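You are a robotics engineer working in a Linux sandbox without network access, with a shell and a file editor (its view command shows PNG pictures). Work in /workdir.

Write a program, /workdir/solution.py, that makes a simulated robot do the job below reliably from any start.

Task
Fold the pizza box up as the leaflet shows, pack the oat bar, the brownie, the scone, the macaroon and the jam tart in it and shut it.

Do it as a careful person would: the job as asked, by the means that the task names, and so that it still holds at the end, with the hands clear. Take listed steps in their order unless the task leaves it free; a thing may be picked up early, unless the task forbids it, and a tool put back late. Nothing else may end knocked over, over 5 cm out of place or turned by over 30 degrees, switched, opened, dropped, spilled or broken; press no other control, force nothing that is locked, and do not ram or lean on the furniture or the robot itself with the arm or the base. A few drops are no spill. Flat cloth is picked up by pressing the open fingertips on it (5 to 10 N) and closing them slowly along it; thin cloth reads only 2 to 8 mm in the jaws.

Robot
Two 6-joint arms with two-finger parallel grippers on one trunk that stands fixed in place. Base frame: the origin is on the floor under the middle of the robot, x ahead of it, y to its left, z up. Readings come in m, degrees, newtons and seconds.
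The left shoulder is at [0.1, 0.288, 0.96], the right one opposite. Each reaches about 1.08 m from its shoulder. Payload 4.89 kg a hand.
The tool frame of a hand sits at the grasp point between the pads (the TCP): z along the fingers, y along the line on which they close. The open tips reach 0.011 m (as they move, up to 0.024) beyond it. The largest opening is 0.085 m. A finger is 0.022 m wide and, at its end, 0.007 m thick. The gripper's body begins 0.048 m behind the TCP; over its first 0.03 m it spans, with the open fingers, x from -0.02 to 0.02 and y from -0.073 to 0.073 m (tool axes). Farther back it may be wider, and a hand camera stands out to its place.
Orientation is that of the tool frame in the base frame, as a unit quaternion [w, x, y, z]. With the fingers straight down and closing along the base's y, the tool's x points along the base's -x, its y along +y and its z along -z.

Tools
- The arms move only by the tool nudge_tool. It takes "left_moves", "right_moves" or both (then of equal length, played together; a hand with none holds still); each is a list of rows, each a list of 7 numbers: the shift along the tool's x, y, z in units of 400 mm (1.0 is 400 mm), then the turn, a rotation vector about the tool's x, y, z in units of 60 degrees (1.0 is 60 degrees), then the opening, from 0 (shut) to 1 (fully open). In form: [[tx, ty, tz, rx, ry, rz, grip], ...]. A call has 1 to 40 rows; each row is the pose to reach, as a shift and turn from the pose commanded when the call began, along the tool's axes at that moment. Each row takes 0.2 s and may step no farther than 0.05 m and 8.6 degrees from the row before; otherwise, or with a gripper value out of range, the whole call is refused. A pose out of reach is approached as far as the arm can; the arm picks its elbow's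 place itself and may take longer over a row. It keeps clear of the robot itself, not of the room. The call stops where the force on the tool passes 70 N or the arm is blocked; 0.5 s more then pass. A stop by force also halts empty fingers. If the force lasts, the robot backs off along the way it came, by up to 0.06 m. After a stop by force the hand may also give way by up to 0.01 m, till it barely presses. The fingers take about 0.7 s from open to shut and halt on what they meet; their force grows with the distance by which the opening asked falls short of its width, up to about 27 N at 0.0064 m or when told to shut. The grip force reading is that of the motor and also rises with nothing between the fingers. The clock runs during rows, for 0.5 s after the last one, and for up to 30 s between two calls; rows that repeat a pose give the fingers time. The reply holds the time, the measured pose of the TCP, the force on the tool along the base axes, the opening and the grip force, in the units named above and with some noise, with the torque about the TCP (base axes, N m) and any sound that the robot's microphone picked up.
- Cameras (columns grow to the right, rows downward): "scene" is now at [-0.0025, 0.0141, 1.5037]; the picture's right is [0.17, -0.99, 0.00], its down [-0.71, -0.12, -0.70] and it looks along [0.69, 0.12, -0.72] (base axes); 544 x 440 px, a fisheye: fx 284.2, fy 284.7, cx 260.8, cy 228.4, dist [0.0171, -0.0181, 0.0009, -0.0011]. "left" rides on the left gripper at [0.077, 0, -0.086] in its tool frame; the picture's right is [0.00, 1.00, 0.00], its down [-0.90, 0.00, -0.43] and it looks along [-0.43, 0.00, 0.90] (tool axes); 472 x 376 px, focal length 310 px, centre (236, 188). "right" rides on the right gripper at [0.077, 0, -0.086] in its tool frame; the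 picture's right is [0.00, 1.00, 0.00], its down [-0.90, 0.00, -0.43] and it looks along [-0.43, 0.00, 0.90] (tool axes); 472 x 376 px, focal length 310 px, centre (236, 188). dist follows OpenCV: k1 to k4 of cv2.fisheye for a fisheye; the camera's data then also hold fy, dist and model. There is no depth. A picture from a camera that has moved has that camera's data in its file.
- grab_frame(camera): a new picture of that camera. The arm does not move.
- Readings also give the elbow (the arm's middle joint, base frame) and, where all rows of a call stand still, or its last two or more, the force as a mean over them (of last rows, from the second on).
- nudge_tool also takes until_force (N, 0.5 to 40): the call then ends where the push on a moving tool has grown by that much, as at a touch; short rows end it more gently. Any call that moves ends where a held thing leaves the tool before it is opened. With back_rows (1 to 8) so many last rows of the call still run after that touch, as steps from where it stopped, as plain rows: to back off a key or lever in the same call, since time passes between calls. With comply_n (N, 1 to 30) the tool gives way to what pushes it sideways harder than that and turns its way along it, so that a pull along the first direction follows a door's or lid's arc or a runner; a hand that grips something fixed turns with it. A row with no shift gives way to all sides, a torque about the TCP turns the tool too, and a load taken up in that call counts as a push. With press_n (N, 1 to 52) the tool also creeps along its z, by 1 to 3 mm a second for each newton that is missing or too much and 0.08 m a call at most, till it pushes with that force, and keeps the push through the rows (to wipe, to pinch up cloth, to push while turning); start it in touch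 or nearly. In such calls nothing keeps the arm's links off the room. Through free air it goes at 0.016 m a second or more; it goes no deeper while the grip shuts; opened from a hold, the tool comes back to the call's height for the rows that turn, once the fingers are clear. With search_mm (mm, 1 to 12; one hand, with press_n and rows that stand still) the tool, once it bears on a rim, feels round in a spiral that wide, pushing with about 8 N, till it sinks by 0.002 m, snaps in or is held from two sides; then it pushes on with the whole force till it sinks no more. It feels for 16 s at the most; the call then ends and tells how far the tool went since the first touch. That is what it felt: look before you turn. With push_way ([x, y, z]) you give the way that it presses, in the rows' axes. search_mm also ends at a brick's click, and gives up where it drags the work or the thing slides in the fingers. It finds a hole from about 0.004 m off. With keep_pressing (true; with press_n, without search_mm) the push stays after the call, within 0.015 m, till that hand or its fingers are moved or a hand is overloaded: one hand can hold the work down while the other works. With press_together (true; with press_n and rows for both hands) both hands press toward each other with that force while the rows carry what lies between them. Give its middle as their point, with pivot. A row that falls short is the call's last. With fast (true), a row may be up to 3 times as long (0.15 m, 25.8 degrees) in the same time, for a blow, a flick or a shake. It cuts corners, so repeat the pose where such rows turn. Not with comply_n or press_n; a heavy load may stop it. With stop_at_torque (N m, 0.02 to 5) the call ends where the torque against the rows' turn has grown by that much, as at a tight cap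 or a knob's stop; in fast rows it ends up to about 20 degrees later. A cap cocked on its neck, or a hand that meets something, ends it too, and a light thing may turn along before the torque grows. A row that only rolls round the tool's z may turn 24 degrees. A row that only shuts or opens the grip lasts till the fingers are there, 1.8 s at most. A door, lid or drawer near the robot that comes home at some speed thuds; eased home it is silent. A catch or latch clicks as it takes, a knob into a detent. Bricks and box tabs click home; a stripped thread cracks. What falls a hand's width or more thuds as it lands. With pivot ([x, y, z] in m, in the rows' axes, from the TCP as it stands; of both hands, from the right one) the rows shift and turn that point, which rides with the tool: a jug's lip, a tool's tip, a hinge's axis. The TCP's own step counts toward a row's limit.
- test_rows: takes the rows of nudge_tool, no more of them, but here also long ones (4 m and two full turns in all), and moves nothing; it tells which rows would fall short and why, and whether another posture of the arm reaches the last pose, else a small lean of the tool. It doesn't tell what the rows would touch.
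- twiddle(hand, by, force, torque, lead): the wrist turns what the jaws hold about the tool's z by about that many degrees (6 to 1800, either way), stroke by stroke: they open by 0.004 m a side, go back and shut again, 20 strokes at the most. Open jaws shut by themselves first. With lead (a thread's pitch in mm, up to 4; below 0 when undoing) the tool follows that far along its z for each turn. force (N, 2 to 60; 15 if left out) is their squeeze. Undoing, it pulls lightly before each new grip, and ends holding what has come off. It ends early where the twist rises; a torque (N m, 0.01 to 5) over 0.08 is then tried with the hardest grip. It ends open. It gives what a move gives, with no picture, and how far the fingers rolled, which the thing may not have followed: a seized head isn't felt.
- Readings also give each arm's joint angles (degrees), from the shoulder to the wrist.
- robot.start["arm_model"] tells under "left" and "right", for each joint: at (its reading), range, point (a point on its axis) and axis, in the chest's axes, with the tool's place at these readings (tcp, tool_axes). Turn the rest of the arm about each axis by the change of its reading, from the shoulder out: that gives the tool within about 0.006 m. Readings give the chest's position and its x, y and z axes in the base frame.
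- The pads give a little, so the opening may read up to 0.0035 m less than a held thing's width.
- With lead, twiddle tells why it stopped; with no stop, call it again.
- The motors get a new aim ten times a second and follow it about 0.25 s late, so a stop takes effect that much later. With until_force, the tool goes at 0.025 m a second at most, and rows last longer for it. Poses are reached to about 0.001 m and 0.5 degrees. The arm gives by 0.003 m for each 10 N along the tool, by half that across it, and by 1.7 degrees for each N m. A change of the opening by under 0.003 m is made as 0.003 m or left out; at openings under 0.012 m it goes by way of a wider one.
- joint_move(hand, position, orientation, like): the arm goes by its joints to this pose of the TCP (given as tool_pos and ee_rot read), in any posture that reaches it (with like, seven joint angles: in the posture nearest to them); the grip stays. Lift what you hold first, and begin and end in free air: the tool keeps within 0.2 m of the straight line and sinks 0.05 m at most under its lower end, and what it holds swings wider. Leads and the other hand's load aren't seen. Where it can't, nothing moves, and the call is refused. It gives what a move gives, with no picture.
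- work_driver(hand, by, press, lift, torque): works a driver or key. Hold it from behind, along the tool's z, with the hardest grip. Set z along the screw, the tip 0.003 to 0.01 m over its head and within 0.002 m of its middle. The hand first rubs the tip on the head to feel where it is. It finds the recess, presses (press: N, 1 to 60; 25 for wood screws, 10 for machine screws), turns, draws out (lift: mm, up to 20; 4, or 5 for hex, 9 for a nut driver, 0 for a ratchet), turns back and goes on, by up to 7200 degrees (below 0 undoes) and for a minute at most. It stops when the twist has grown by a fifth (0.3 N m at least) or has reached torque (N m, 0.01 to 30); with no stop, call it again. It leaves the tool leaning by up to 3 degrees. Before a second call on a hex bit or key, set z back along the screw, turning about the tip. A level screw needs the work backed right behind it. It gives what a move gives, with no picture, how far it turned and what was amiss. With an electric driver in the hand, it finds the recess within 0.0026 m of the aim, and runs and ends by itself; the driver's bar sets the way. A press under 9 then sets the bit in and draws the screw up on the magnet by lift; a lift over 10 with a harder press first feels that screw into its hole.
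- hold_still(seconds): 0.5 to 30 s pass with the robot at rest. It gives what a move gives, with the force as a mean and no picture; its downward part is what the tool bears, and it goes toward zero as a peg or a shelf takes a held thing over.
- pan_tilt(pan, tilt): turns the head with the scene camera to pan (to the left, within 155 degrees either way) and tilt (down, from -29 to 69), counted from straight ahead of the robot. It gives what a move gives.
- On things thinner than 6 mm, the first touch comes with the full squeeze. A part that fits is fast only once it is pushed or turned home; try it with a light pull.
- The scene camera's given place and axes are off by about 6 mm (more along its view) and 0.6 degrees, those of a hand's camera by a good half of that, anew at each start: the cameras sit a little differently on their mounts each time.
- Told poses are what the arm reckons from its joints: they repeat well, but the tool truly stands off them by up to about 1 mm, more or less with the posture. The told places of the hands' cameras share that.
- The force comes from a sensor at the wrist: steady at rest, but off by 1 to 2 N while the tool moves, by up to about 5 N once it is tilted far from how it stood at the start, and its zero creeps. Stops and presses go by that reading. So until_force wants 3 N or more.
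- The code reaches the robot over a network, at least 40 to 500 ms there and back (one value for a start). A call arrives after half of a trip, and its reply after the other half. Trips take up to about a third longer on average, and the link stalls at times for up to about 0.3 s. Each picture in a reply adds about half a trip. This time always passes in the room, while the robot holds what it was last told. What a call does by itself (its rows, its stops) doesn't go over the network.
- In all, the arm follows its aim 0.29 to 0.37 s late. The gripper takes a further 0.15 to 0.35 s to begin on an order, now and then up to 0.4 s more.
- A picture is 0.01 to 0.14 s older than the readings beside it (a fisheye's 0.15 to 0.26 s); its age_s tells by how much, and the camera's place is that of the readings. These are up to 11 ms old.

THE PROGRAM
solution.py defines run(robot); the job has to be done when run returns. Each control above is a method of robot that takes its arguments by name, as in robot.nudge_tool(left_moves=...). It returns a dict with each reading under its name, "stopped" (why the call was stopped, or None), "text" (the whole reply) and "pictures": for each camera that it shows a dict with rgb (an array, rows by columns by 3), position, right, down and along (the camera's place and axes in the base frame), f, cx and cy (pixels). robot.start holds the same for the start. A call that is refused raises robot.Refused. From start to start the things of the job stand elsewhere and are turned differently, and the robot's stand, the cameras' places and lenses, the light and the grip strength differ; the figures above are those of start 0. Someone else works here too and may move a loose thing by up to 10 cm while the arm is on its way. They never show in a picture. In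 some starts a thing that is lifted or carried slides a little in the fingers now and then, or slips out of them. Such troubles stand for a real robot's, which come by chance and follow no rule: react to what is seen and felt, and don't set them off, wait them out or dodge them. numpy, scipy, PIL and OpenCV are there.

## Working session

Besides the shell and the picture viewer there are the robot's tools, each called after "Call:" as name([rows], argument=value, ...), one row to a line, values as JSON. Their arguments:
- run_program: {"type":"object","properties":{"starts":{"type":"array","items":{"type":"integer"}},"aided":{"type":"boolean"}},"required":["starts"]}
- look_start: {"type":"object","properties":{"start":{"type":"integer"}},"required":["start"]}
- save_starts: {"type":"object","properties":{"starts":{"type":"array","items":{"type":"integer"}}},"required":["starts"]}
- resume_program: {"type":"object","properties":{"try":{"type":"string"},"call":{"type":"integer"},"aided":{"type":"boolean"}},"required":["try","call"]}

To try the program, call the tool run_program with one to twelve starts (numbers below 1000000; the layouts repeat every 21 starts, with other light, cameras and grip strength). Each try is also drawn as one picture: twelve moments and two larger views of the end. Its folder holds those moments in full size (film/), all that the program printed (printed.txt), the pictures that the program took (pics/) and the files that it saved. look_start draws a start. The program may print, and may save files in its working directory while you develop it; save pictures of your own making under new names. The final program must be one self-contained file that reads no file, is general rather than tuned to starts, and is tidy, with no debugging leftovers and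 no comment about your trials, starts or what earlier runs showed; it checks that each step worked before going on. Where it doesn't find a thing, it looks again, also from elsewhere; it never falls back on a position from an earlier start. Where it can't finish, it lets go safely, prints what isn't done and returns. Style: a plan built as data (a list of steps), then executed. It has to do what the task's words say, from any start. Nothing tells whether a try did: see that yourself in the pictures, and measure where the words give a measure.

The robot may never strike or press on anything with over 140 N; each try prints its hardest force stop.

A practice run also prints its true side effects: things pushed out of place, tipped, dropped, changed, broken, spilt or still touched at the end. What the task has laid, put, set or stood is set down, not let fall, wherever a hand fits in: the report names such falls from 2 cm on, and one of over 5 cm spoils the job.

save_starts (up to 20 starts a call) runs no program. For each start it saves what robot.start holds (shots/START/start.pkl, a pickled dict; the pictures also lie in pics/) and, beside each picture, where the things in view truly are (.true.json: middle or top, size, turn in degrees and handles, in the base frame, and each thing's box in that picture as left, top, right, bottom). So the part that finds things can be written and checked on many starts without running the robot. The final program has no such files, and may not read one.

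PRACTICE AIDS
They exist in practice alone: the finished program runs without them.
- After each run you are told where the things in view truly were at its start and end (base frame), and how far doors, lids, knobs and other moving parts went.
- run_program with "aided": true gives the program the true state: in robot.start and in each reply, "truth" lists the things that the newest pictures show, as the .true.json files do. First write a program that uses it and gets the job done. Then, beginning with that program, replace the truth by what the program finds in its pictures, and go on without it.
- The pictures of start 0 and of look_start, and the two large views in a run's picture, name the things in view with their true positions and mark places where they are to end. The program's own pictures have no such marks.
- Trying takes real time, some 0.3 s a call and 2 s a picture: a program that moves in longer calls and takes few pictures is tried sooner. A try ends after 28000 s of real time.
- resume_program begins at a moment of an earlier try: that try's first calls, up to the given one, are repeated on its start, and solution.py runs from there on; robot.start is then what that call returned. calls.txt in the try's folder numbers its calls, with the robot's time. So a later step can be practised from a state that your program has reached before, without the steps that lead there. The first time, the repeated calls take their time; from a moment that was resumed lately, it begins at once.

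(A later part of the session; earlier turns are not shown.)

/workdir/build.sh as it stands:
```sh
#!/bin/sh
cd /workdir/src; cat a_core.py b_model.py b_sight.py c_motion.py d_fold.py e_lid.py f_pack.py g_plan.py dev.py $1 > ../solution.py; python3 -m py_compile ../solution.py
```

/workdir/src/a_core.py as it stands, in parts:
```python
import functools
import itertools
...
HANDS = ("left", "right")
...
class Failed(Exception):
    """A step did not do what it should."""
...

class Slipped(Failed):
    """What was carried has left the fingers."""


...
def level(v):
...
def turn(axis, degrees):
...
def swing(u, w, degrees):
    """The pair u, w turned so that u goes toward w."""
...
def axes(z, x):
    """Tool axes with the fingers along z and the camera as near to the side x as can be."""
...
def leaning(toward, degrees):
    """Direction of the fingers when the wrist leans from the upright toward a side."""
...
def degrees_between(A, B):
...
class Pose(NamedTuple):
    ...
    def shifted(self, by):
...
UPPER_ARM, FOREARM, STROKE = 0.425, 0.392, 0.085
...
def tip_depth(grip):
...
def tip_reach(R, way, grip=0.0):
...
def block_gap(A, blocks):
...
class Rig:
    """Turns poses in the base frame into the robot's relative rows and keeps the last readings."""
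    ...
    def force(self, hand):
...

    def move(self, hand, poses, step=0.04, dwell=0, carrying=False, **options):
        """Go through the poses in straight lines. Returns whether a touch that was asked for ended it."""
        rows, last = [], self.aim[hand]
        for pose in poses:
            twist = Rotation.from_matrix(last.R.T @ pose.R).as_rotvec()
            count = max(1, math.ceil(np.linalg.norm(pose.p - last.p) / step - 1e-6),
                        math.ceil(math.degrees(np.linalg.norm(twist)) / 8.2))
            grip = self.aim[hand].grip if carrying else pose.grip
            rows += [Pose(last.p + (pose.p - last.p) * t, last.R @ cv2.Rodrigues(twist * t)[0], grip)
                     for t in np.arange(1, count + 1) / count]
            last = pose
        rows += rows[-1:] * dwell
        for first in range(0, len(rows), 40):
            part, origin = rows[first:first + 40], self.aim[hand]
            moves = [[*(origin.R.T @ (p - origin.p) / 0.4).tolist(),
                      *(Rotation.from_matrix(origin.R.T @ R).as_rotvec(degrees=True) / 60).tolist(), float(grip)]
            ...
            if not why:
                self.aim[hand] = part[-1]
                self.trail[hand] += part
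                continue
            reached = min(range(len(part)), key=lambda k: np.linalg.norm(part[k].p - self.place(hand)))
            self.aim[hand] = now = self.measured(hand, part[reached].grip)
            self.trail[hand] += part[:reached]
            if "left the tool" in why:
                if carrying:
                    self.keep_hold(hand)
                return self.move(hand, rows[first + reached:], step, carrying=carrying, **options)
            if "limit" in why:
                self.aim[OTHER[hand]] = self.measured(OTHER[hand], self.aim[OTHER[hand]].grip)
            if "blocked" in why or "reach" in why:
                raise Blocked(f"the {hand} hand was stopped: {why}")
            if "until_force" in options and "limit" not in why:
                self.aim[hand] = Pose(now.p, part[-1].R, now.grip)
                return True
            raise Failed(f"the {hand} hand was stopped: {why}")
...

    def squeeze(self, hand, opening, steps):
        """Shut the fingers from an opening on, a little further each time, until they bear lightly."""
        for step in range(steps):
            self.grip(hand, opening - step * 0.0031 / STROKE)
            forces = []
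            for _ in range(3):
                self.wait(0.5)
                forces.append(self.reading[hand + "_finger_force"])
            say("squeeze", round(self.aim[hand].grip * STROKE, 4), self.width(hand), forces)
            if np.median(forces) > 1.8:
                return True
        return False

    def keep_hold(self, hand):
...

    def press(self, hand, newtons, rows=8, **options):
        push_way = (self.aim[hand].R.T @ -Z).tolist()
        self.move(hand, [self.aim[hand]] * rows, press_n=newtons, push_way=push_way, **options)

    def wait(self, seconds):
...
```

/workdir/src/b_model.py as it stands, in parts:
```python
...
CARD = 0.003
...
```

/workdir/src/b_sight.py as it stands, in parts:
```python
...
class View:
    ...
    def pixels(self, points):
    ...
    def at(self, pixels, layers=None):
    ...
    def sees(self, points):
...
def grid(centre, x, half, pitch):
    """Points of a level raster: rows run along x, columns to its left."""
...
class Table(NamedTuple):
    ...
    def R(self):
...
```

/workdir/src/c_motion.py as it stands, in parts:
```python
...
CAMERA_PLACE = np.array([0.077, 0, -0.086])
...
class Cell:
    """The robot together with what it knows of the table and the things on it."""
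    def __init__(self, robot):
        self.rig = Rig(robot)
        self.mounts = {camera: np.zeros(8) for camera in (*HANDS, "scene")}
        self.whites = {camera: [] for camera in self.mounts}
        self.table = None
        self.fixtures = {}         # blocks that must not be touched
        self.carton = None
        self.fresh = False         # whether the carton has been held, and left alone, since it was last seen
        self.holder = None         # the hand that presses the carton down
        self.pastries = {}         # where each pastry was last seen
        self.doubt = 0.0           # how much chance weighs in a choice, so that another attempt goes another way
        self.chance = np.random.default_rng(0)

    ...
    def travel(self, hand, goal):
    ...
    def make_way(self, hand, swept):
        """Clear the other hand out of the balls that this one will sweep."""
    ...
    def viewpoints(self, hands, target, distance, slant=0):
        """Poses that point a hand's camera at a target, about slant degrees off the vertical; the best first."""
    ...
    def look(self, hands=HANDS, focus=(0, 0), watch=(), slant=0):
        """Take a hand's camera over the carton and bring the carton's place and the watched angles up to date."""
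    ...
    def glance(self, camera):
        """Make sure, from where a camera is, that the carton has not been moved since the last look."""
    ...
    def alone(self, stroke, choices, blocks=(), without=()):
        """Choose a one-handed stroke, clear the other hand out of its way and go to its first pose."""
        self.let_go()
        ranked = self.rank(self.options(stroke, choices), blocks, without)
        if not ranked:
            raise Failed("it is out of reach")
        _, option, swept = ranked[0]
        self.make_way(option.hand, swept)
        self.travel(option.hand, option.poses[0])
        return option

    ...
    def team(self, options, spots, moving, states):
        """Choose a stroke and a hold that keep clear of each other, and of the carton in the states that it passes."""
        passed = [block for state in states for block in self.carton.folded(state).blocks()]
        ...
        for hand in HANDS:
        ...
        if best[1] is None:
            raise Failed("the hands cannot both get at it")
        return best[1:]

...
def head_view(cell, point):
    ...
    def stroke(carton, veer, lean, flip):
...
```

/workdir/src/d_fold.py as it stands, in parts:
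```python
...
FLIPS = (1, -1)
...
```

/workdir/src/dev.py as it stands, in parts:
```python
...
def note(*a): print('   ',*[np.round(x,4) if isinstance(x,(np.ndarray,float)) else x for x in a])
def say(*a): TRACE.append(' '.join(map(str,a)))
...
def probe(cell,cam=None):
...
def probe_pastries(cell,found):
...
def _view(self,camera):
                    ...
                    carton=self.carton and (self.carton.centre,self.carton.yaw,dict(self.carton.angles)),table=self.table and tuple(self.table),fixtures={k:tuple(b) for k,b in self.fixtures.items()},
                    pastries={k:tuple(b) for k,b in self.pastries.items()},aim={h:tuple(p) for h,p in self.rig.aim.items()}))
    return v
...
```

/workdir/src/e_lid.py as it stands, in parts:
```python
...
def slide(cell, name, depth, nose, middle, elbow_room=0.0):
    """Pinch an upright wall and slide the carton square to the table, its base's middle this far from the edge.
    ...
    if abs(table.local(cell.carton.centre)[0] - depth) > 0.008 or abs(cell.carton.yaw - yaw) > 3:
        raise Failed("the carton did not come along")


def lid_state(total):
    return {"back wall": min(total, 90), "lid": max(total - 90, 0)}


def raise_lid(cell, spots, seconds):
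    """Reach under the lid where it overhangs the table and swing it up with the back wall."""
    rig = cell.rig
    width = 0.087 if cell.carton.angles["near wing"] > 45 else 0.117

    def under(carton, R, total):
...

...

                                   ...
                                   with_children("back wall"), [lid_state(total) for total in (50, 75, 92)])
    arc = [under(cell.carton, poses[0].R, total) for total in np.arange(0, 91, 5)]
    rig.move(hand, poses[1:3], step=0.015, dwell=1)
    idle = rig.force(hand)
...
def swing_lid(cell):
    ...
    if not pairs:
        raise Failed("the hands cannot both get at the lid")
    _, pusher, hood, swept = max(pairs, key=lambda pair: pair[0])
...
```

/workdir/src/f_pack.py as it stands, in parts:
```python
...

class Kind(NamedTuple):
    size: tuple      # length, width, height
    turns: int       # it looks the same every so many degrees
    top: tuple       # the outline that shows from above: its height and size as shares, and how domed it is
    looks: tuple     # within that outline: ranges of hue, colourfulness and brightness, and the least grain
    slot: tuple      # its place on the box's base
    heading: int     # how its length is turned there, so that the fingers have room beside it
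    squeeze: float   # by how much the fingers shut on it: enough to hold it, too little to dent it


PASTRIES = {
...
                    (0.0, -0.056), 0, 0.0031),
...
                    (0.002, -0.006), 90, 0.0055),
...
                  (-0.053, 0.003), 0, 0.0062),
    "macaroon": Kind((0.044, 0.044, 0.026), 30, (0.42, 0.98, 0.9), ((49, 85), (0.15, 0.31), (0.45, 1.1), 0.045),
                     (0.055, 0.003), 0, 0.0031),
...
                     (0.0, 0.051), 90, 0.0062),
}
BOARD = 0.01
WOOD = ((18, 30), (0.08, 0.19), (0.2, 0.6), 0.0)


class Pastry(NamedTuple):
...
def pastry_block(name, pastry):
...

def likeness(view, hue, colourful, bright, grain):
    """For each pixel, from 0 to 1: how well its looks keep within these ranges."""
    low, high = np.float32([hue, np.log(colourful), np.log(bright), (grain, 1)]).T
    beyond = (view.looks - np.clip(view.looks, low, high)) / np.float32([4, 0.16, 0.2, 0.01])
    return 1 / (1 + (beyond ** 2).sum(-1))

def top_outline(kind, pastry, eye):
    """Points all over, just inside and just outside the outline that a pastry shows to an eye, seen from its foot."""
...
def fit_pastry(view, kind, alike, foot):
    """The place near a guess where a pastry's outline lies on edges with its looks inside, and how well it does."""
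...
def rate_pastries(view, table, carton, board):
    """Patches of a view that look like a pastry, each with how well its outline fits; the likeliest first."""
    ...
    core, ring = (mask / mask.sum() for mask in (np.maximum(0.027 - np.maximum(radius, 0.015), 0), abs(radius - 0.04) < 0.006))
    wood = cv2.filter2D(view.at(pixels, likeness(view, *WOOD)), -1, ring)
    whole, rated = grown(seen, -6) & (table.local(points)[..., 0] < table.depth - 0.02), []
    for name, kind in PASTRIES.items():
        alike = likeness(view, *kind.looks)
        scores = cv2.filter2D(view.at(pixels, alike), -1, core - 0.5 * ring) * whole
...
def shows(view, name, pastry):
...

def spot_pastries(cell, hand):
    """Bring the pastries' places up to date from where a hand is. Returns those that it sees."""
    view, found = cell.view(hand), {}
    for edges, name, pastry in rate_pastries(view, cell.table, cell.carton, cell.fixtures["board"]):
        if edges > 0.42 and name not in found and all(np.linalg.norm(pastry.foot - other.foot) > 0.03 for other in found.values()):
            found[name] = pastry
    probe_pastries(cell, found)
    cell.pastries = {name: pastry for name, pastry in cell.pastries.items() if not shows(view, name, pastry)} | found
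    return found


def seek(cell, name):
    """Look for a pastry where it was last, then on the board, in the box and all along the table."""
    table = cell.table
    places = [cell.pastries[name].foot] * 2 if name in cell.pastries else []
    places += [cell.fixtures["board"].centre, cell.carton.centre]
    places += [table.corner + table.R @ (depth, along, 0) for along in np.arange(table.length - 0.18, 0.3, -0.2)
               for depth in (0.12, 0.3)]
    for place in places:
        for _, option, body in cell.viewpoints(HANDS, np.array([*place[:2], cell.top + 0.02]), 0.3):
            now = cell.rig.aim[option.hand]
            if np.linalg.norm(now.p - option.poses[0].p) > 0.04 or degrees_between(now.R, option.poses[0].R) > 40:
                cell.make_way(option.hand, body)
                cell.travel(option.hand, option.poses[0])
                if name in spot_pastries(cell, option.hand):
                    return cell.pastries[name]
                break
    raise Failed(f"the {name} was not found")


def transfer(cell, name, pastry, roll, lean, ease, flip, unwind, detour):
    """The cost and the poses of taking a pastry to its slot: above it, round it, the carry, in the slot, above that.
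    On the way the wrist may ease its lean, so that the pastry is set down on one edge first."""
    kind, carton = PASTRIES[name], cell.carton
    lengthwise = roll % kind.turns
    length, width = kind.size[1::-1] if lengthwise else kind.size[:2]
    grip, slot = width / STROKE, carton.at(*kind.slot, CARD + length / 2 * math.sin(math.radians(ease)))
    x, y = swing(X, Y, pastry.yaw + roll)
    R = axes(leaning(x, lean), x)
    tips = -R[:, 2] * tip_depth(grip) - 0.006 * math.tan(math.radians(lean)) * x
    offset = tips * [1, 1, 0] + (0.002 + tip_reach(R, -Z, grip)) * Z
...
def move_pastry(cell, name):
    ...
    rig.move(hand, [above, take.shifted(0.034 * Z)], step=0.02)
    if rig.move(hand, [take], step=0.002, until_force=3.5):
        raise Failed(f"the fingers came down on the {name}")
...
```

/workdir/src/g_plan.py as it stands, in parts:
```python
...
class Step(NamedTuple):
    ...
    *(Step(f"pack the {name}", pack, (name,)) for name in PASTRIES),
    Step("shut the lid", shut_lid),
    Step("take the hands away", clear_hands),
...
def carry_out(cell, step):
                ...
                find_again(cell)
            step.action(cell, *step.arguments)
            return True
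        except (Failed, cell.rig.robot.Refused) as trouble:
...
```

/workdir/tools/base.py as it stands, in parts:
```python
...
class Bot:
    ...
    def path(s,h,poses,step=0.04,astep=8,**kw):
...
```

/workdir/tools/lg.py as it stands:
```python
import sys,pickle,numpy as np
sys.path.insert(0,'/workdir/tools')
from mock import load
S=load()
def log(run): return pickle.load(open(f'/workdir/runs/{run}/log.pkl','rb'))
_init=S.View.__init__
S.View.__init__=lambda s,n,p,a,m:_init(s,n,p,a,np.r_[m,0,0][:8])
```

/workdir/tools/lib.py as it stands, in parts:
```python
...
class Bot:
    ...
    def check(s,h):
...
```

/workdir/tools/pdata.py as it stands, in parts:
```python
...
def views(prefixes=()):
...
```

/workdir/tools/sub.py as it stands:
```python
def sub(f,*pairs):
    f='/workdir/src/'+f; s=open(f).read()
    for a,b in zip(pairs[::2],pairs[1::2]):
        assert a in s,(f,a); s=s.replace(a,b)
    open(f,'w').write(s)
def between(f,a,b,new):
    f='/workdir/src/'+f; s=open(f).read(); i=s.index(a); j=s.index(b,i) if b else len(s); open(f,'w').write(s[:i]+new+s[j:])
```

```bash
cd /workdir && cat > /tmp/h.py <<'EOF'
import sys; sys.path.insert(0,'/workdir/tools')
from pdata import *
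from PIL import Image,ImageDraw
H=collections.defaultdict(list); E=collections.defaultdict(list); ims=[]; rel={}
V=list(views(['047','049','042']))
def seen(v,n,p):
    k=S.PASTRIES[n]; px=v.pixels(p.foot+S.top_outline(k,p,v.place)[0]); ok=px[:,1]<v.shape[0]-2
    return round(float(v.at(px[None],S.likeness(v,*k.looks))[0][ok].mean()),2) if ok.any() else -1,int(ok.sum()),px
for tag,v,T,e in V:
    for n,k in S.PASTRIES.items():
        t=T.get(n); aim=S.Pose(*e['aim'][v.name])
        if t and t['foot_top_z'][0]>0.757 and np.linalg.norm(np.array(t['centre'])-aim.p)<0.03:
            p=S.Pastry(np.array([*t['centre'][:2],t['foot_top_z'][0]]),t['yaw']); s,c,px=seen(v,n,p); H[n].append((s,c)); rel[n]=aim.R.T@(p.foot-aim.p)
            if len(H[n])in(1,4):
                im=Image.fromarray(np.asarray(v.lens['rgb'],np.uint8)); d=ImageDraw.Draw(im)
                for q in px: d.ellipse([q[0]-1,q[1]-1,q[0]+1,q[1]+1],fill=(0,255,0))
                ims.append(im.crop((96,156,376,376)))
for tag,v,T,e in V[::3]:
    aim=S.Pose(*e['aim'][v.name])
    if e['step'][:4]=='pack' and aim.p[2]<0.88 and not any(T[n]['foot_top_z'][0]>0.757 for n in S.PASTRIES if n in T):
        for n in rel: E[n].append(seen(v,n,S.Pastry(aim.p+aim.R@rel[n],0))[0])
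for n in H: print(n,H[n],'\n   empty',sorted(E[n])[-6:])
W=Image.new('RGB',(280*5,440))
for i,im in enumerate(ims[:10]): W.paste(im,(280*(i%5),220*(i//5)))
W.save('/workdir/view/a.png')
EOF
python3 /tmp/h.py
```

```text
oat bar [(0.36, 60), (0.39, 60), (0.15, 60), (0.26, 60), (0.54, 60), (0.23, 60)] 
   empty [0.02, 0.03, 0.04, 0.08, 0.11, 0.2]
brownie [(0.27, 60), (0.92, 60), (0.63, 60), (0.4, 60), (0.85, 60), (0.77, 60), (0.78, 60), (0.72, 60), (0.72, 60)] 
   empty [0.08, 0.08, 0.11, 0.15, 0.2, 0.26]
scone [(0.69, 60), (0.24, 60), (0.94, 60), (0.95, 60), (0.42, 60), (0.4, 60), (0.43, 60), (0.38, 60)] 
   empty [0.05, 0.06, 0.08, 0.09, 0.23, 0.42]
macaroon [(0.63, 60), (0.38, 60), (0.51, 60), (0.56, 60)] 
   empty [0.02, 0.02, 0.04, 0.04, 0.05, 0.14]
jam tart [(0.46, 60), (0.98, 60), (0.97, 60), (0.98, 60), (0.96, 60)] 
   empty [0.03, 0.03, 0.03, 0.03, 0.05, 0.06]
```

View /workdir/view/a.png

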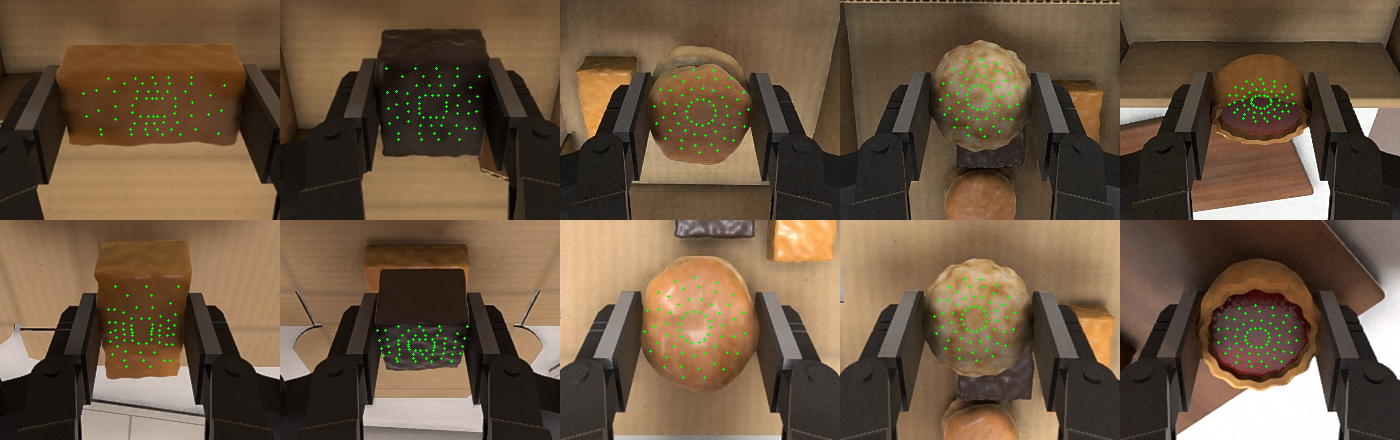

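```bash
cd /workdir && cat > /tmp/e.py <<'EOF'
import sys; sys.path.insert(0,'/workdir/tools')
from sub import *
between('f_pack.py','class Kind(','BOARD = 0.01','''class Kind(NamedTuple):
    size: tuple      # length, width, height
    turns: int       # it looks the same every so many degrees
    top: tuple       # the outline that shows from above: its height and size as shares, and how domed it is
    looks: tuple     # within that outline: ranges of hue, colourfulness and brightness, and the least grain
    sure: float      # the least score at which it counts as seen
    slot: tuple      # its place on the box's base
    heading: int     # how its length is turned there, so that the fingers have room beside it
    squeeze: float   # by how much the fingers shut on it: enough to hold it, too little to dent it


PASTRIES = {
    "oat bar": Kind((0.066, 0.036, 0.02), 180, (0.9, 0.97, 0), ((39, 56), (0.26, 0.48), (0.33, 1.05), 0.015), 0.42,
                    (0.0, -0.056), 0, 0.0031),
    "brownie": Kind((0.046, 0.046, 0.024), 90, (0.9, 0.925, 0), ((-25, 16), (0.018, 0.08), (0.13, 0.75), 0.018), 0.3,
                    (0.002, -0.006), 90, 0.0052),
    "scone": Kind((0.05, 0.05, 0.025), 30, (0.67, 0.99, 0.3), ((32, 44), (0.21, 0.39), (0.34, 0.95), 0.018), 0.46,
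                  (-0.053, 0.003), 0, 0.0062),
    "macaroon": Kind((0.044, 0.044, 0.026), 30, (0.42, 0.98, 0.9), ((49, 85), (0.15, 0.31), (0.45, 1.1), 0.045), 0.28,
                     (0.055, 0.003), 0, 0.0031),
    "jam tart": Kind((0.049, 0.049, 0.02), 30, (0.9, 0.775, 0), ((-25, 3), (0.08, 0.45), (0.12, 1.15), 0.0), 0.3,
                     (0.0, 0.051), 90, 0.0062),
}
SHADOW = 0.6     # how much of the light is left close under the hand
''')
sub('f_pack.py','''def likeness(view, hue, colourful, bright, grain):''','''def likeness(view, looks, light=1.0):''',
'''    low, high = np.float32([hue, np.log(colourful), np.log(bright), (grain, 1)]).T
''','''    hue, colourful, bright, grain = looks
    low, high = np.float32([hue, *np.log(np.array([colourful, bright]) * (light, 1)), (grain * light, 1)]).T
''','likeness(view, *WOOD)','likeness(view, WOOD)','likeness(view, *kind.looks)','likeness(view, kind.looks)')
between('f_pack.py','def spot_pastries(',None,'''def spot_pastries(cell, hand):
    """Bring the pastries' places up to date from where a hand is. Returns those that it sees."""
    view, found = cell.view(hand), {}
    for score, name, pastry in rate_pastries(view, cell.table, cell.carton, cell.fixtures["board"]):
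        apart = all(np.linalg.norm(pastry.foot - other.foot) > 0.03 for other in found.values())
        if score > PASTRIES[name].sure and apart and name not in found:
            found[name] = pastry
    probe_pastries(cell, found)
    cell.pastries = {name: pastry for name, pastry in cell.pastries.items() if not shows(view, name, pastry)} | found
    return found


def search_from(cell, place):
    """The pastries seen from a fresh viewpoint over a place."""
    for _, option, body in cell.viewpoints(HANDS, np.array([*place[:2], cell.top + 0.02]), 0.3):
        now = cell.rig.aim[option.hand]
        if np.linalg.norm(now.p - option.poses[0].p) > 0.04 or degrees_between(now.R, option.poses[0].R) > 40:
            cell.make_way(option.hand, body)
            cell.travel(option.hand, option.poses[0])
            return spot_pastries(cell, option.hand)
    return {}


def seek(cell, name):
    """Look for a pastry where it was last, then on the board, in the box and all along the table."""
    table = cell.table
    places = [cell.pastries[name].foot] * 2 if name in cell.pastries else []
    places += [cell.fixtures["board"].centre, cell.carton.centre] * 2
    places += [table.corner + table.R @ (depth, along, 0) for along in np.arange(table.length - 0.18, 0.3, -0.2)
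               for depth in (0.12, 0.3)]
    for place in places:
        if name in search_from(cell, place):
            return cell.pastries[name]
    raise Failed(f"the {name} was not found")


def twist(kind, degrees):
    """A turn of a pastry, less what leaves its shape the same."""
    return (degrees + kind.turns / 2) % kind.turns - kind.turns / 2 if kind.turns >= 90 else 0.0


def rim(name, pastry):
    """Points round a pastry at half its height, as balls of no size."""
    kind = PASTRIES[name]
    ring = top_outline(kind._replace(top=(0.5, 1, 0)), pastry, pastry.foot + Z)[1:].mean(0)
    return np.c_[pastry.foot + ring, np.zeros(len(ring))]


def room_to_walls(carton, points):
    return 0.09 - np.abs((points[:, :3] - carton.at(0, -0.003)) @ np.stack([carton.x, carton.y], 1)).max()


def packed_blocks(cell):
    return [pastry_block(name, Pastry(cell.carton.at(*place), cell.carton.yaw + yaw))
            for name, (place, yaw) in cell.packed.items()]


def free_slots(cell, name):
    """Places in the box that leave a pastry room; the nearest to its own slot first."""
    kind, carton, rated, slots = PASTRIES[name], cell.carton, [], []
    own, blocks = carton.at(*kind.slot, CARD), packed_blocks(cell)
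    points = rim(name, Pastry(own, carton.yaw + kind.heading))
    for shift in grid(np.zeros(3), carton.x, (0.12, 0.12), 0.003).reshape(-1, 3):
        moved = points + (*shift, 0)
        room = room_to_walls(carton, moved) - 0.003
        room = room if room < 0 else min(room, block_gap(moved, blocks))
        if room > 0.003:
            rated.append((min(room, 0.006) - 0.3 * np.linalg.norm(shift), own + shift))
    for _, slot in sorted(rated, key=lambda entry: -entry[0]):
        if all(np.linalg.norm(slot - other) > 0.02 for other in slots):
            slots.append(slot)
    return slots[:5]


def transfer(cell, name, pastry, slot, roll, lean, ease, flip, unwind, detour):
    """The cost and the poses of taking a pastry to a slot: above it, round it, the carry, in the slot, above that.
    On the way the wrist may ease its lean, so that the pastry is set down on one edge first."""
    kind, carton = PASTRIES[name], cell.carton
    lengthwise = roll % kind.turns
    length, width = kind.size[1::-1] if lengthwise else kind.size[:2]
    grip, slot = width / STROKE, slot + length / 2 * math.sin(math.radians(ease)) * Z
    x, y = swing(X, Y, pastry.yaw + roll)
    R = axes(leaning(x, lean), x)
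    tips = -R[:, 2] * tip_depth(grip) - 0.006 * math.tan(math.radians(lean)) * x
    offset = tips * [1, 1, 0] + (0.002 + tip_reach(R, -Z, grip)) * Z
    spin = (carton.yaw + kind.heading + 90 - 90 * flip - pastry.yaw - roll + lengthwise + 180) % 360 - 180
    spin -= unwind * 360 * np.sign(spin)
    stops = np.array([pastry.foot, pastry.foot + detour * level(slot - pastry.foot), slot])
    stops[:, 2] = slot[2] + 0.061
    carry = []
    for t in np.linspace(0, 1, 7):
        share = max(1.5 * t - 0.5, 0) if detour else t
        turned = turn(Z, spin * share) @ turn(y, -math.copysign(ease * share, lean))
        foot = np.array([np.interp(t, (0, 1 / 3 if detour else 0, 1), column) for column in stops.T])
        carry.append(Pose(foot + turned @ offset, turned @ R, grip))
    take = Pose(pastry.foot + offset, R, min(1.0, grip + 0.018 / STROKE))
    put = Pose(slot + turned @ offset, turned @ R, grip + 0.007 / STROKE)
    cost = 0.0002 * abs(lean) + 0.0005 * ease + 0.00001 * abs(spin) + 0.01 * detour + 0.00002 * lengthwise
    return cost, [take.shifted(0.08 * Z), take, *carry, put, put.shifted(0.085 * Z)]


def go_to_pastry(cell, name, slots):
    """Choose a slot and a way of taking the pastry there, and bring that hand over the pastry."""
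    kind, pastry = PASTRIES[name], cell.pastries[name]
    loose = [pastry_block(other, found) for other, found in cell.pastries.items() if other != name and other not in cell.packed]
    choices = [range(0, 360, min(kind.turns, 90)), (0, -12, 12, -24, 24, -34, 34, -43, 43), (0, 12, 22), FLIPS, (0, 1), (0, 0.15)]
    for slot in slots:
        with contextlib.suppress(OutOfReach):
            return cell.alone(lambda _, *choice: transfer(cell, name, pastry, *choice), [[slot], *choices],
                              cell.carton.blocks() + packed_blocks(cell) + loose, without=["board"])
    raise OutOfReach(f"the fingers have no room to take the {name} to a free place")


def lower(rig, hand, pose, **options):
    """Let a hand gently down into a pose. Returns whether it got there, or nearly."""
    rig.move(hand, [pose.shifted(0.034 * Z)], step=0.015, **options)
    rig.move(hand, [pose], step=0.002, until_force=3.2, **options)
    note("down", rig.place(hand) - pose.p, rig.force(hand))
    return rig.place(hand)[2] < pose.p[2] + 0.01


def move_pastry(cell, name, slots):
    """Take a pastry to one of the slots, or back where it was if that goes wrong. Returns the slot."""
    rig, kind, pastry = cell.rig, PASTRIES[name], cell.pastries[name]
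    hand, choice, _, _ = go_to_pastry(cell, name, slots)
    view = cell.view(hand)
    score, near = fit_pastry(view, kind, likeness(view, kind.looks, SHADOW), pastry.foot)
    turned = twist(kind, near.yaw - pastry.yaw)
    note("pack", name, hand, choice[1:], round(score, 2), near.foot - pastry.foot, turned)
    if score < 0.9 * kind.sure or np.linalg.norm(near.foot - pastry.foot) > 0.007 or abs(turned) > 10:
        raise Failed(f"the {name} is not where it was")
    pastry = Pastry((pastry.foot + near.foot) / 2, pastry.yaw + turned / 2)
    above, take, *carry, put, _ = transfer(cell, name, pastry, *choice)[1]
    top_face = view.pixels(pastry.foot + top_outline(kind, pastry, take.p + take.R @ CAMERA_PLACE)[0] + rig.aim[hand].p - take.p)

    def still_held():
        if rig.grip_force(hand) < 0.6:
            view = cell.view(hand)
            seen = view.at(top_face[None], likeness(view, kind.looks, SHADOW)).mean()
            note("held?", seen)
            if seen < 0.35:
                raise Slipped(f"the {name} is not between the fingers")

    def set_down(pose):
        if not lower(rig, hand, pose, check=still_held):
            raise Failed(f"something is in the way of the {name}")
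        rig.grip(hand, pose.grip, dwell=2)
        rig.shift(hand, 0.09 * Z, step=0.02)

    rig.move(hand, [above])
    if not lower(rig, hand, take):
        raise Failed(f"the fingers came down on the {name}")
    for short in (0.0062, 0.0031, 0.0):
        rig.grip(hand, carry[0].grip + (short - kind.squeeze) / STROKE, dwell=2)
    rig.trail[hand].clear()
    try:
        for part in (carry[:1], carry[1:]):
            rig.move(hand, part, step=0.02, check=still_held)
            still_held()
        probe(cell, hand)
        cell.glance("scene")
        set_down(put)
    except Slipped:
        raise
    except Failed:
        rig.move(hand, [pose for pose in reversed(rig.trail[hand]) if pose.p[2] > carry[0].p[2] - 0.005], step=0.02, check=still_held)
        set_down(take)
        raise
    finally:
        rig.trail[hand].clear()
        cell.pastries[name] = Pastry(np.array([*rig.place(hand)[:2], cell.top]), 0.0)
    return choice[0]


def lies_in_box(cell, name, pastry):
    return room_to_walls(cell.carton, rim(name, pastry)) > -0.005


def pack(cell, name):
    """Set a pastry down in a free place in the box. One that comes to lie elsewhere in it is put right once, if it can be."""
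    cell.packed.pop(name, None)
    head_view(cell, cell.carton.centre)
    pastry, slots = seek(cell, name), free_slots(cell, name)
    for attempt in range(3):
        inside = lies_in_box(cell, name, pastry)
        if inside and (attempt > 1 or slots and np.linalg.norm(pastry.foot - slots[0]) < 0.007):
            break
        try:
            slots = [move_pastry(cell, name, slots)]
        except OutOfReach:
            if inside:
                break
            raise
        cell.look()
        pastry = seek(cell, name)
    if not lies_in_box(cell, name, pastry):
        raise Failed(f"the {name} does not come to lie in the box")
    carton = cell.carton
    cell.packed[name] = (np.stack([carton.x, carton.y, Z]) @ (pastry.foot - carton.centre), pastry.yaw - carton.yaw)


def count_pastries(cell):
    """See each pastry in the box, and pack again any that is not."""
    missing = list(PASTRIES)
    for _ in range(3):
        found = search_from(cell, cell.carton.centre) if missing else {}
        missing = [name for name in missing if name not in found or not lies_in_box(cell, name, found[name])]
    for name in missing:
        pack(cell, name)
''')
sub('a_core.py','import functools','import contextlib\nimport functools','''class Slipped(Failed):''','''class OutOfReach(Failed):
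    """No way was found to do a stroke."""


class Slipped(Failed):''',
'''dwell=0, carrying=False, **options):
        """Go through the poses in straight lines. Returns whether a touch that was asked for ended it."""''','''dwell=0, check=None, **options):
        """Go through the poses in straight lines. Returns whether a touch that was asked for ended it.
        With check, the grip stays as it is, and check is called whenever the load seems to have left it."""''',
'if carrying else pose.grip','if check else pose.grip','''                if carrying:
                    self.keep_hold(hand)
                return self.move(hand, rows[first + reached:], step, carrying=carrying, **options)''','''                if check:
                    check()
                return self.move(hand, rows[first + reached:], step, check=check, **options)''')
between('a_core.py','    def squeeze(self','    def press(self','''    def grip_force(self, hand):
        forces = []
        for _ in range(3):
            self.wait(0.5)
            forces.append(self.reading[hand + "_finger_force"])
        say("grip force", forces)
        return np.median(forces)

''')
sub('c_motion.py','raise Failed("it is out of reach")','raise OutOfReach("it is out of reach")','raise Failed("the hands cannot both get at it")','raise OutOfReach("the hands cannot both get at it")',
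'''        self.pastries = {}         # where each pastry was last seen
''','''        self.berth = None          # how the carton was last slid, and where it then lay
        self.pastries = {}         # where each pastry was last seen
        self.packed = {}           # place and turn in the box of those that are in it
''')
sub('e_lid.py','raise Failed("the hands cannot both get at the lid")','raise OutOfReach("the hands cannot both get at the lid")',
'''        raise Failed("the carton did not come along")
''','''        raise Failed("the carton did not come along")
    cell.berth = (name, depth, nose, middle, elbow_room), cell.carton.centre, cell.carton.yaw


def adrift(cell, allowed):
    """Whether the carton lies off the place to which it was last slid."""
    return cell.berth and np.linalg.norm(cell.carton.centre - cell.berth[1]) + 0.002 * abs(cell.carton.yaw - cell.berth[2]) > allowed
''','''    width = 0.087 if cell''','''    if adrift(cell, 0.012):
        slide(cell, *cell.berth[0])
    width = 0.087 if cell''','''    arc = [under(cell.carton, poses[0].R, total) for total in np.arange(0, 91, 5)]
''','''    if adrift(cell, 0.012):
        raise Failed("the carton has left the table's edge")
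    arc = [under(cell.carton, poses[0].R, total) for total in np.arange(0, 91, 5)]
''')
sub('g_plan.py','''    Step("shut the lid", shut_lid),''','''    Step("see that all five are in the box", count_pastries),
    Step("shut the lid", shut_lid),''','''            step.action(cell, *step.arguments)
''','''            if step.action not in (slide, clear_hands) and adrift(cell, 0.03):
                slide(cell, *cell.berth[0])
            step.action(cell, *step.arguments)
''')
sub('dev.py',"pastries={k:tuple(b) for k,b in self.pastries.items()},aim","pastries={k:tuple(b) for k,b in self.pastries.items()},packed=dict(self.packed),aim")
EOF
python3 /tmp/e.py && ./build.sh; cat tools/m2.py tools/all.sh
```

```text
"""Kinematic dry run of the whole plan: real scene picture for the room, perfect looks."""
import sys; sys.path.insert(0,'/workdir/tools')
from mock import *
from cam import truth
import io,contextlib
def go(i,verbose):
    S=load(); X,Y,Z=np.eye(3); r=Mock(i); T=truth(i); S.TRUTH.update(T)
    arms0=np.vstack([S.balls(h,S.Rig(r).aim[h]) for h in S.HANDS]); scene=S.View('scene',r.start['pictures']['scene'],arms0,np.zeros(8))
    b=T['pizza box']; true=S.Carton([*b['centre'][:2],0.74],(b['yaw'])%360-180)
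    S.head_view=lambda cell,p:scene; S.search_carton=lambda *a:(0.2,true)
    S.fit_carton=lambda c,*a,**k:(c,[]); S.Cell.view=lambda s,c:None; S.note=lambda *a:None
    ft=S.find_table
    def table(v,c):
        t=ft(v,c); L=max(t.length,1.18) if i%21 in(3,16,17,19,14) else t.length
        if i%21==3: return S.Table(t.corner+t.R[:,1]*(t.length+0.1-1.18),t.inward,1.18,t.depth)
        return t._replace(length=L)
    S.find_table=table; S.feel_table=(lambda f:lambda c:(f(c),0.74)[1])(S.feel_table)
    counts=[]
    def fit(s,view,watch):
        h=s.last; v=s.foresee(h,s.rig.aim[h]); a,b=s.telling(s.carton,v,S.contour(s.carton,v)); counts.append((int(a.sum()),int(b.sum()))); return True
    S.Cell.fit=fit; S.Cell.glance=lambda s,h:None
    tr=S.Cell.travel
    def travel(s,h,g): s.last=h; tr(s,h,g)
    S.Cell.travel=travel
    P={n:S.Pastry(np.array([*T[n]['centre'][:2],0.75]),T[n]['yaw']) for n in S.PASTRIES}
    def spot(cell,h): cell.pastries=dict(P); return P
    S.spot_pastries=spot; S.fit_pastry=lambda v,w,k,f:(1,[p for p in P.values() if np.allclose(p.foot,f)][0]); S.Cell.white=lambda s,h:None; S.Rig.squeeze=lambda s,h,o,n:(s.grip(h,o),True)[1]; S.probe=lambda *a:None; mp=S.move_pastry
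    def move_pastry(cell,n): mp(cell,n); k=S.PASTRIES[n]; P[n]=S.Pastry(cell.carton.at(*k.slot,0.003),cell.carton.yaw+k.heading)
    S.move_pastry=move_pastry
    nudge=r.nudge_tool
    def nud(until_force=None,**k):
        rows=k.get('left_moves') or k.get('right_moves'); h='left' if 'left_moves' in k else 'right'
        fn=[f.function for f in __import__('inspect').stack(0)[1:5]]
        touch=until_force and ('lift_edge' in fn or 'feel_table' in fn) and 'together' not in fn and 'hold' not in fn
        z0=r.P[h][0].copy(); out=nudge(until_force=until_force if touch else None,**k)
        if not k.get('press_n'):
            f=np.array([0,0,0.])
            if fn[0]=='move' and fn[1] in ('along_arc','push_over','raise_front','raise_lid') and not touch and (fn[1]!='raise_lid' or len(rows)>15): f=np.array([0,0,9.])
            r.f[h]=list(f); out=r.read(out['stopped'])
        elif k['press_n']>=50: out['text']='heard: click, click'
        elif k['press_n']==22: r.P[h][0]=r.P[h][0]-0.005*Z; out=r.read()
        if 'roll_wall' in fn: out[h+'_gripper_width']=0.0092
        out[h+'_finger_force']=3
        return out
    r.nudge_tool=nud
    info=[]; team=S.Cell.team
    def team2(s,*a):
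        o,hold,body=team(s,*a); sw=np.vstack(S.sweep(o.hand,o.poses)); info.append(f"{o.hand[0]}{o.choice}{'H' if hold else 'k'}{S.ball_gap(sw,body)*1000:.0f}"); return o,hold,body
    S.Cell.team=team2; alone=S.Cell.alone
    def alone2(s,st,ch,blocks=(),without=()):
        o=alone(s,st,ch,blocks,without); g=min(s.room_gap(b,blocks,without) for b in S.sweep(o.hand,o.poses)); info.append(f"{o.hand[0]}{o.choice}g{g*1000:.0f}"); return o
    S.Cell.alone=alone2
    cell=S.Cell(r); t0=time.time()
    import os,pickle
    FROM=os.environ.get('FROM'); f=f'/tmp/m2_{i}.pkl'; snaps=pickle.load(open(f,'rb')) if FROM else {}
    for st in S.PLAN:
        if FROM:
            if not st.says.startswith(FROM): continue
            FROM=None; d,PP,P0=snaps[st.says]; S.restore(cell,d); r.P=PP; cell.rig.reading=r.read(); P.update({k:S.Pastry(*v) for k,v in P0.items()})
            if os.environ.get('DIAG'): exec(open(os.environ['DIAG']).read(),{**vars(S),'cell':cell,'S':S,'P':P,'st':st,'i':i}); return
        import copy; snaps[st.says]=(S.snapshot(cell),copy.deepcopy(r.P),{k:tuple(v) for k,v in P.items()}); pickle.dump(snaps,open(f,'wb'))
        t1=time.time(); info.clear(); n=len(counts)
        try: st.action(cell,*st.arguments)
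        except S.Failed as e: print(i,'FAILED',st.says,e,info); return
        if verbose: print(f"T{r.t:.0f} cpu{time.time()-t1:.1f}",st.says,*info,counts[n:])
    print(i,'ok sim',round(r.t),'calls',r.n,'cpu',round(time.time()-t0),'looks',len(counts),'weakest',sorted(counts,key=min)[:3])
for a in sys.argv[1:]: go(int(a.rstrip('v')),a.endswith('v'))
#!/bin/sh
cd /workdir; python3 tools/m2.py 0 1 2 3 4 5 6 7 8 9 10 > /tmp/m2a.txt 2>&1 & python3 tools/m2.py 11 12 13 14 15 16 17 18 19 20 > /tmp/m2b.txt 2>&1; wait; cat /tmp/m2a.txt /tmp/m2b.txt | cut -c1-200
```

```bash
cd /workdir && python3 - <<'EOF'
import sys; sys.path.insert(0,'/workdir/tools')
from sub import *
sub('f_pack.py','until_force=3.2','until_force=3.5')
sub('../tools/m2.py',"S.Cell.view=lambda s,c:None;","S.Cell.view=lambda s,c:scene; S.likeness=lambda *a:None;",
"S.fit_pastry=lambda v,w,k,f:(1,[p for p in P.values() if np.allclose(p.foot,f)][0]); S.Cell.white=lambda s,h:None; S.Rig.squeeze=lambda s,h,o,n:(s.grip(h,o),True)[1];","S.fit_pastry=lambda v,k,a,f:(1,[p for p in P.values() if np.allclose(p.foot,f)][0]); S.Rig.grip_force=lambda s,h:2;",
"def move_pastry(cell,n): mp(cell,n); k=S.PASTRIES[n]; P[n]=S.Pastry(cell.carton.at(*k.slot,0.003),cell.carton.yaw+k.heading)","def move_pastry(cell,n,sl):\n        s=mp(cell,n,sl); k=S.PASTRIES[n]; P[n]=S.Pastry(s,cell.carton.yaw+k.heading); d=np.linalg.norm(s-cell.carton.at(*k.slot,0.003))\n        if d>0.001: print(i,n,'slot off',d)\n        return s",
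'info.append(f"{o.hand[0]}{o.choice}g','info.append(f"{o.hand[0]}{o.choice[-6:]}g')
EOF
./build.sh; export OMP_NUM_THREADS=1 OPENBLAS_NUM_THREADS=1; (python3 tools/m2.py 14v | tail -10 | cut -c1-200) & (python3 tools/m2.py 7v | tail -10 | cut -c1-200); wait
```

```text
T918 cpu0.5 push the box fully onto the table r(0, 0, 1)g65 [(39, 54), (52, 133)]
T953 cpu2.0 pack the oat bar r(0, 0, 0, -1, 0, 0)g11 [(52, 133)]
T989 cpu2.1 pack the brownie r(90, 0, 0, 1, 0, 0)g12 [(52, 133)]
T1038 cpu3.7 pack the scone r(120, 0, 0, -1, 0, 0)g10 [(52, 133)]
T1079 cpu4.5 pack the macaroon r(60, 0, 0, 1, 0, 0)g13 [(45, 61)]
T1118 cpu5.2 pack the jam tart r(150, 0, 0, 1, 0, 0)g12 [(52, 133)]
T1120 cpu0.1 see that all five are in the box []
T1166 cpu1.3 shut the lid [(61, 102), (71, 120)]
T1173 cpu0.0 take the hands away []
14 ok sim 1173 calls 776 cpu 35 looks 39 weakest [(9, 60), (9, 60), (9, 60)]
T807 cpu0.6 push the box fully onto the table l(0, 0, 1)g65 [(49, 51), (43, 87)]
T845 cpu1.9 pack the oat bar l(90, 0, 0, 1, 0, 0)g14 [(60, 105)]
T887 cpu2.1 pack the brownie l(0, 12, 0, 1, 0, 0.15)g20 [(60, 105)]
T924 cpu4.5 pack the scone l(270, 0, 0, -1, 0, 0)g10 [(43, 87)]
T961 cpu4.0 pack the macaroon l(30, 0, 0, -1, 0, 0)g12 [(43, 87)]
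T996 cpu5.3 pack the jam tart l(120, 0, 0, -1, 0, 0)g12 [(54, 100)]
T997 cpu0.1 see that all five are in the box []
T1044 cpu1.7 shut the lid [(51, 116), (92, 84)]
T1051 cpu0.0 take the hands away []
7 ok sim 1051 calls 722 cpu 45 looks 37 weakest [(9, 58), (9, 64), (10, 60)]
```

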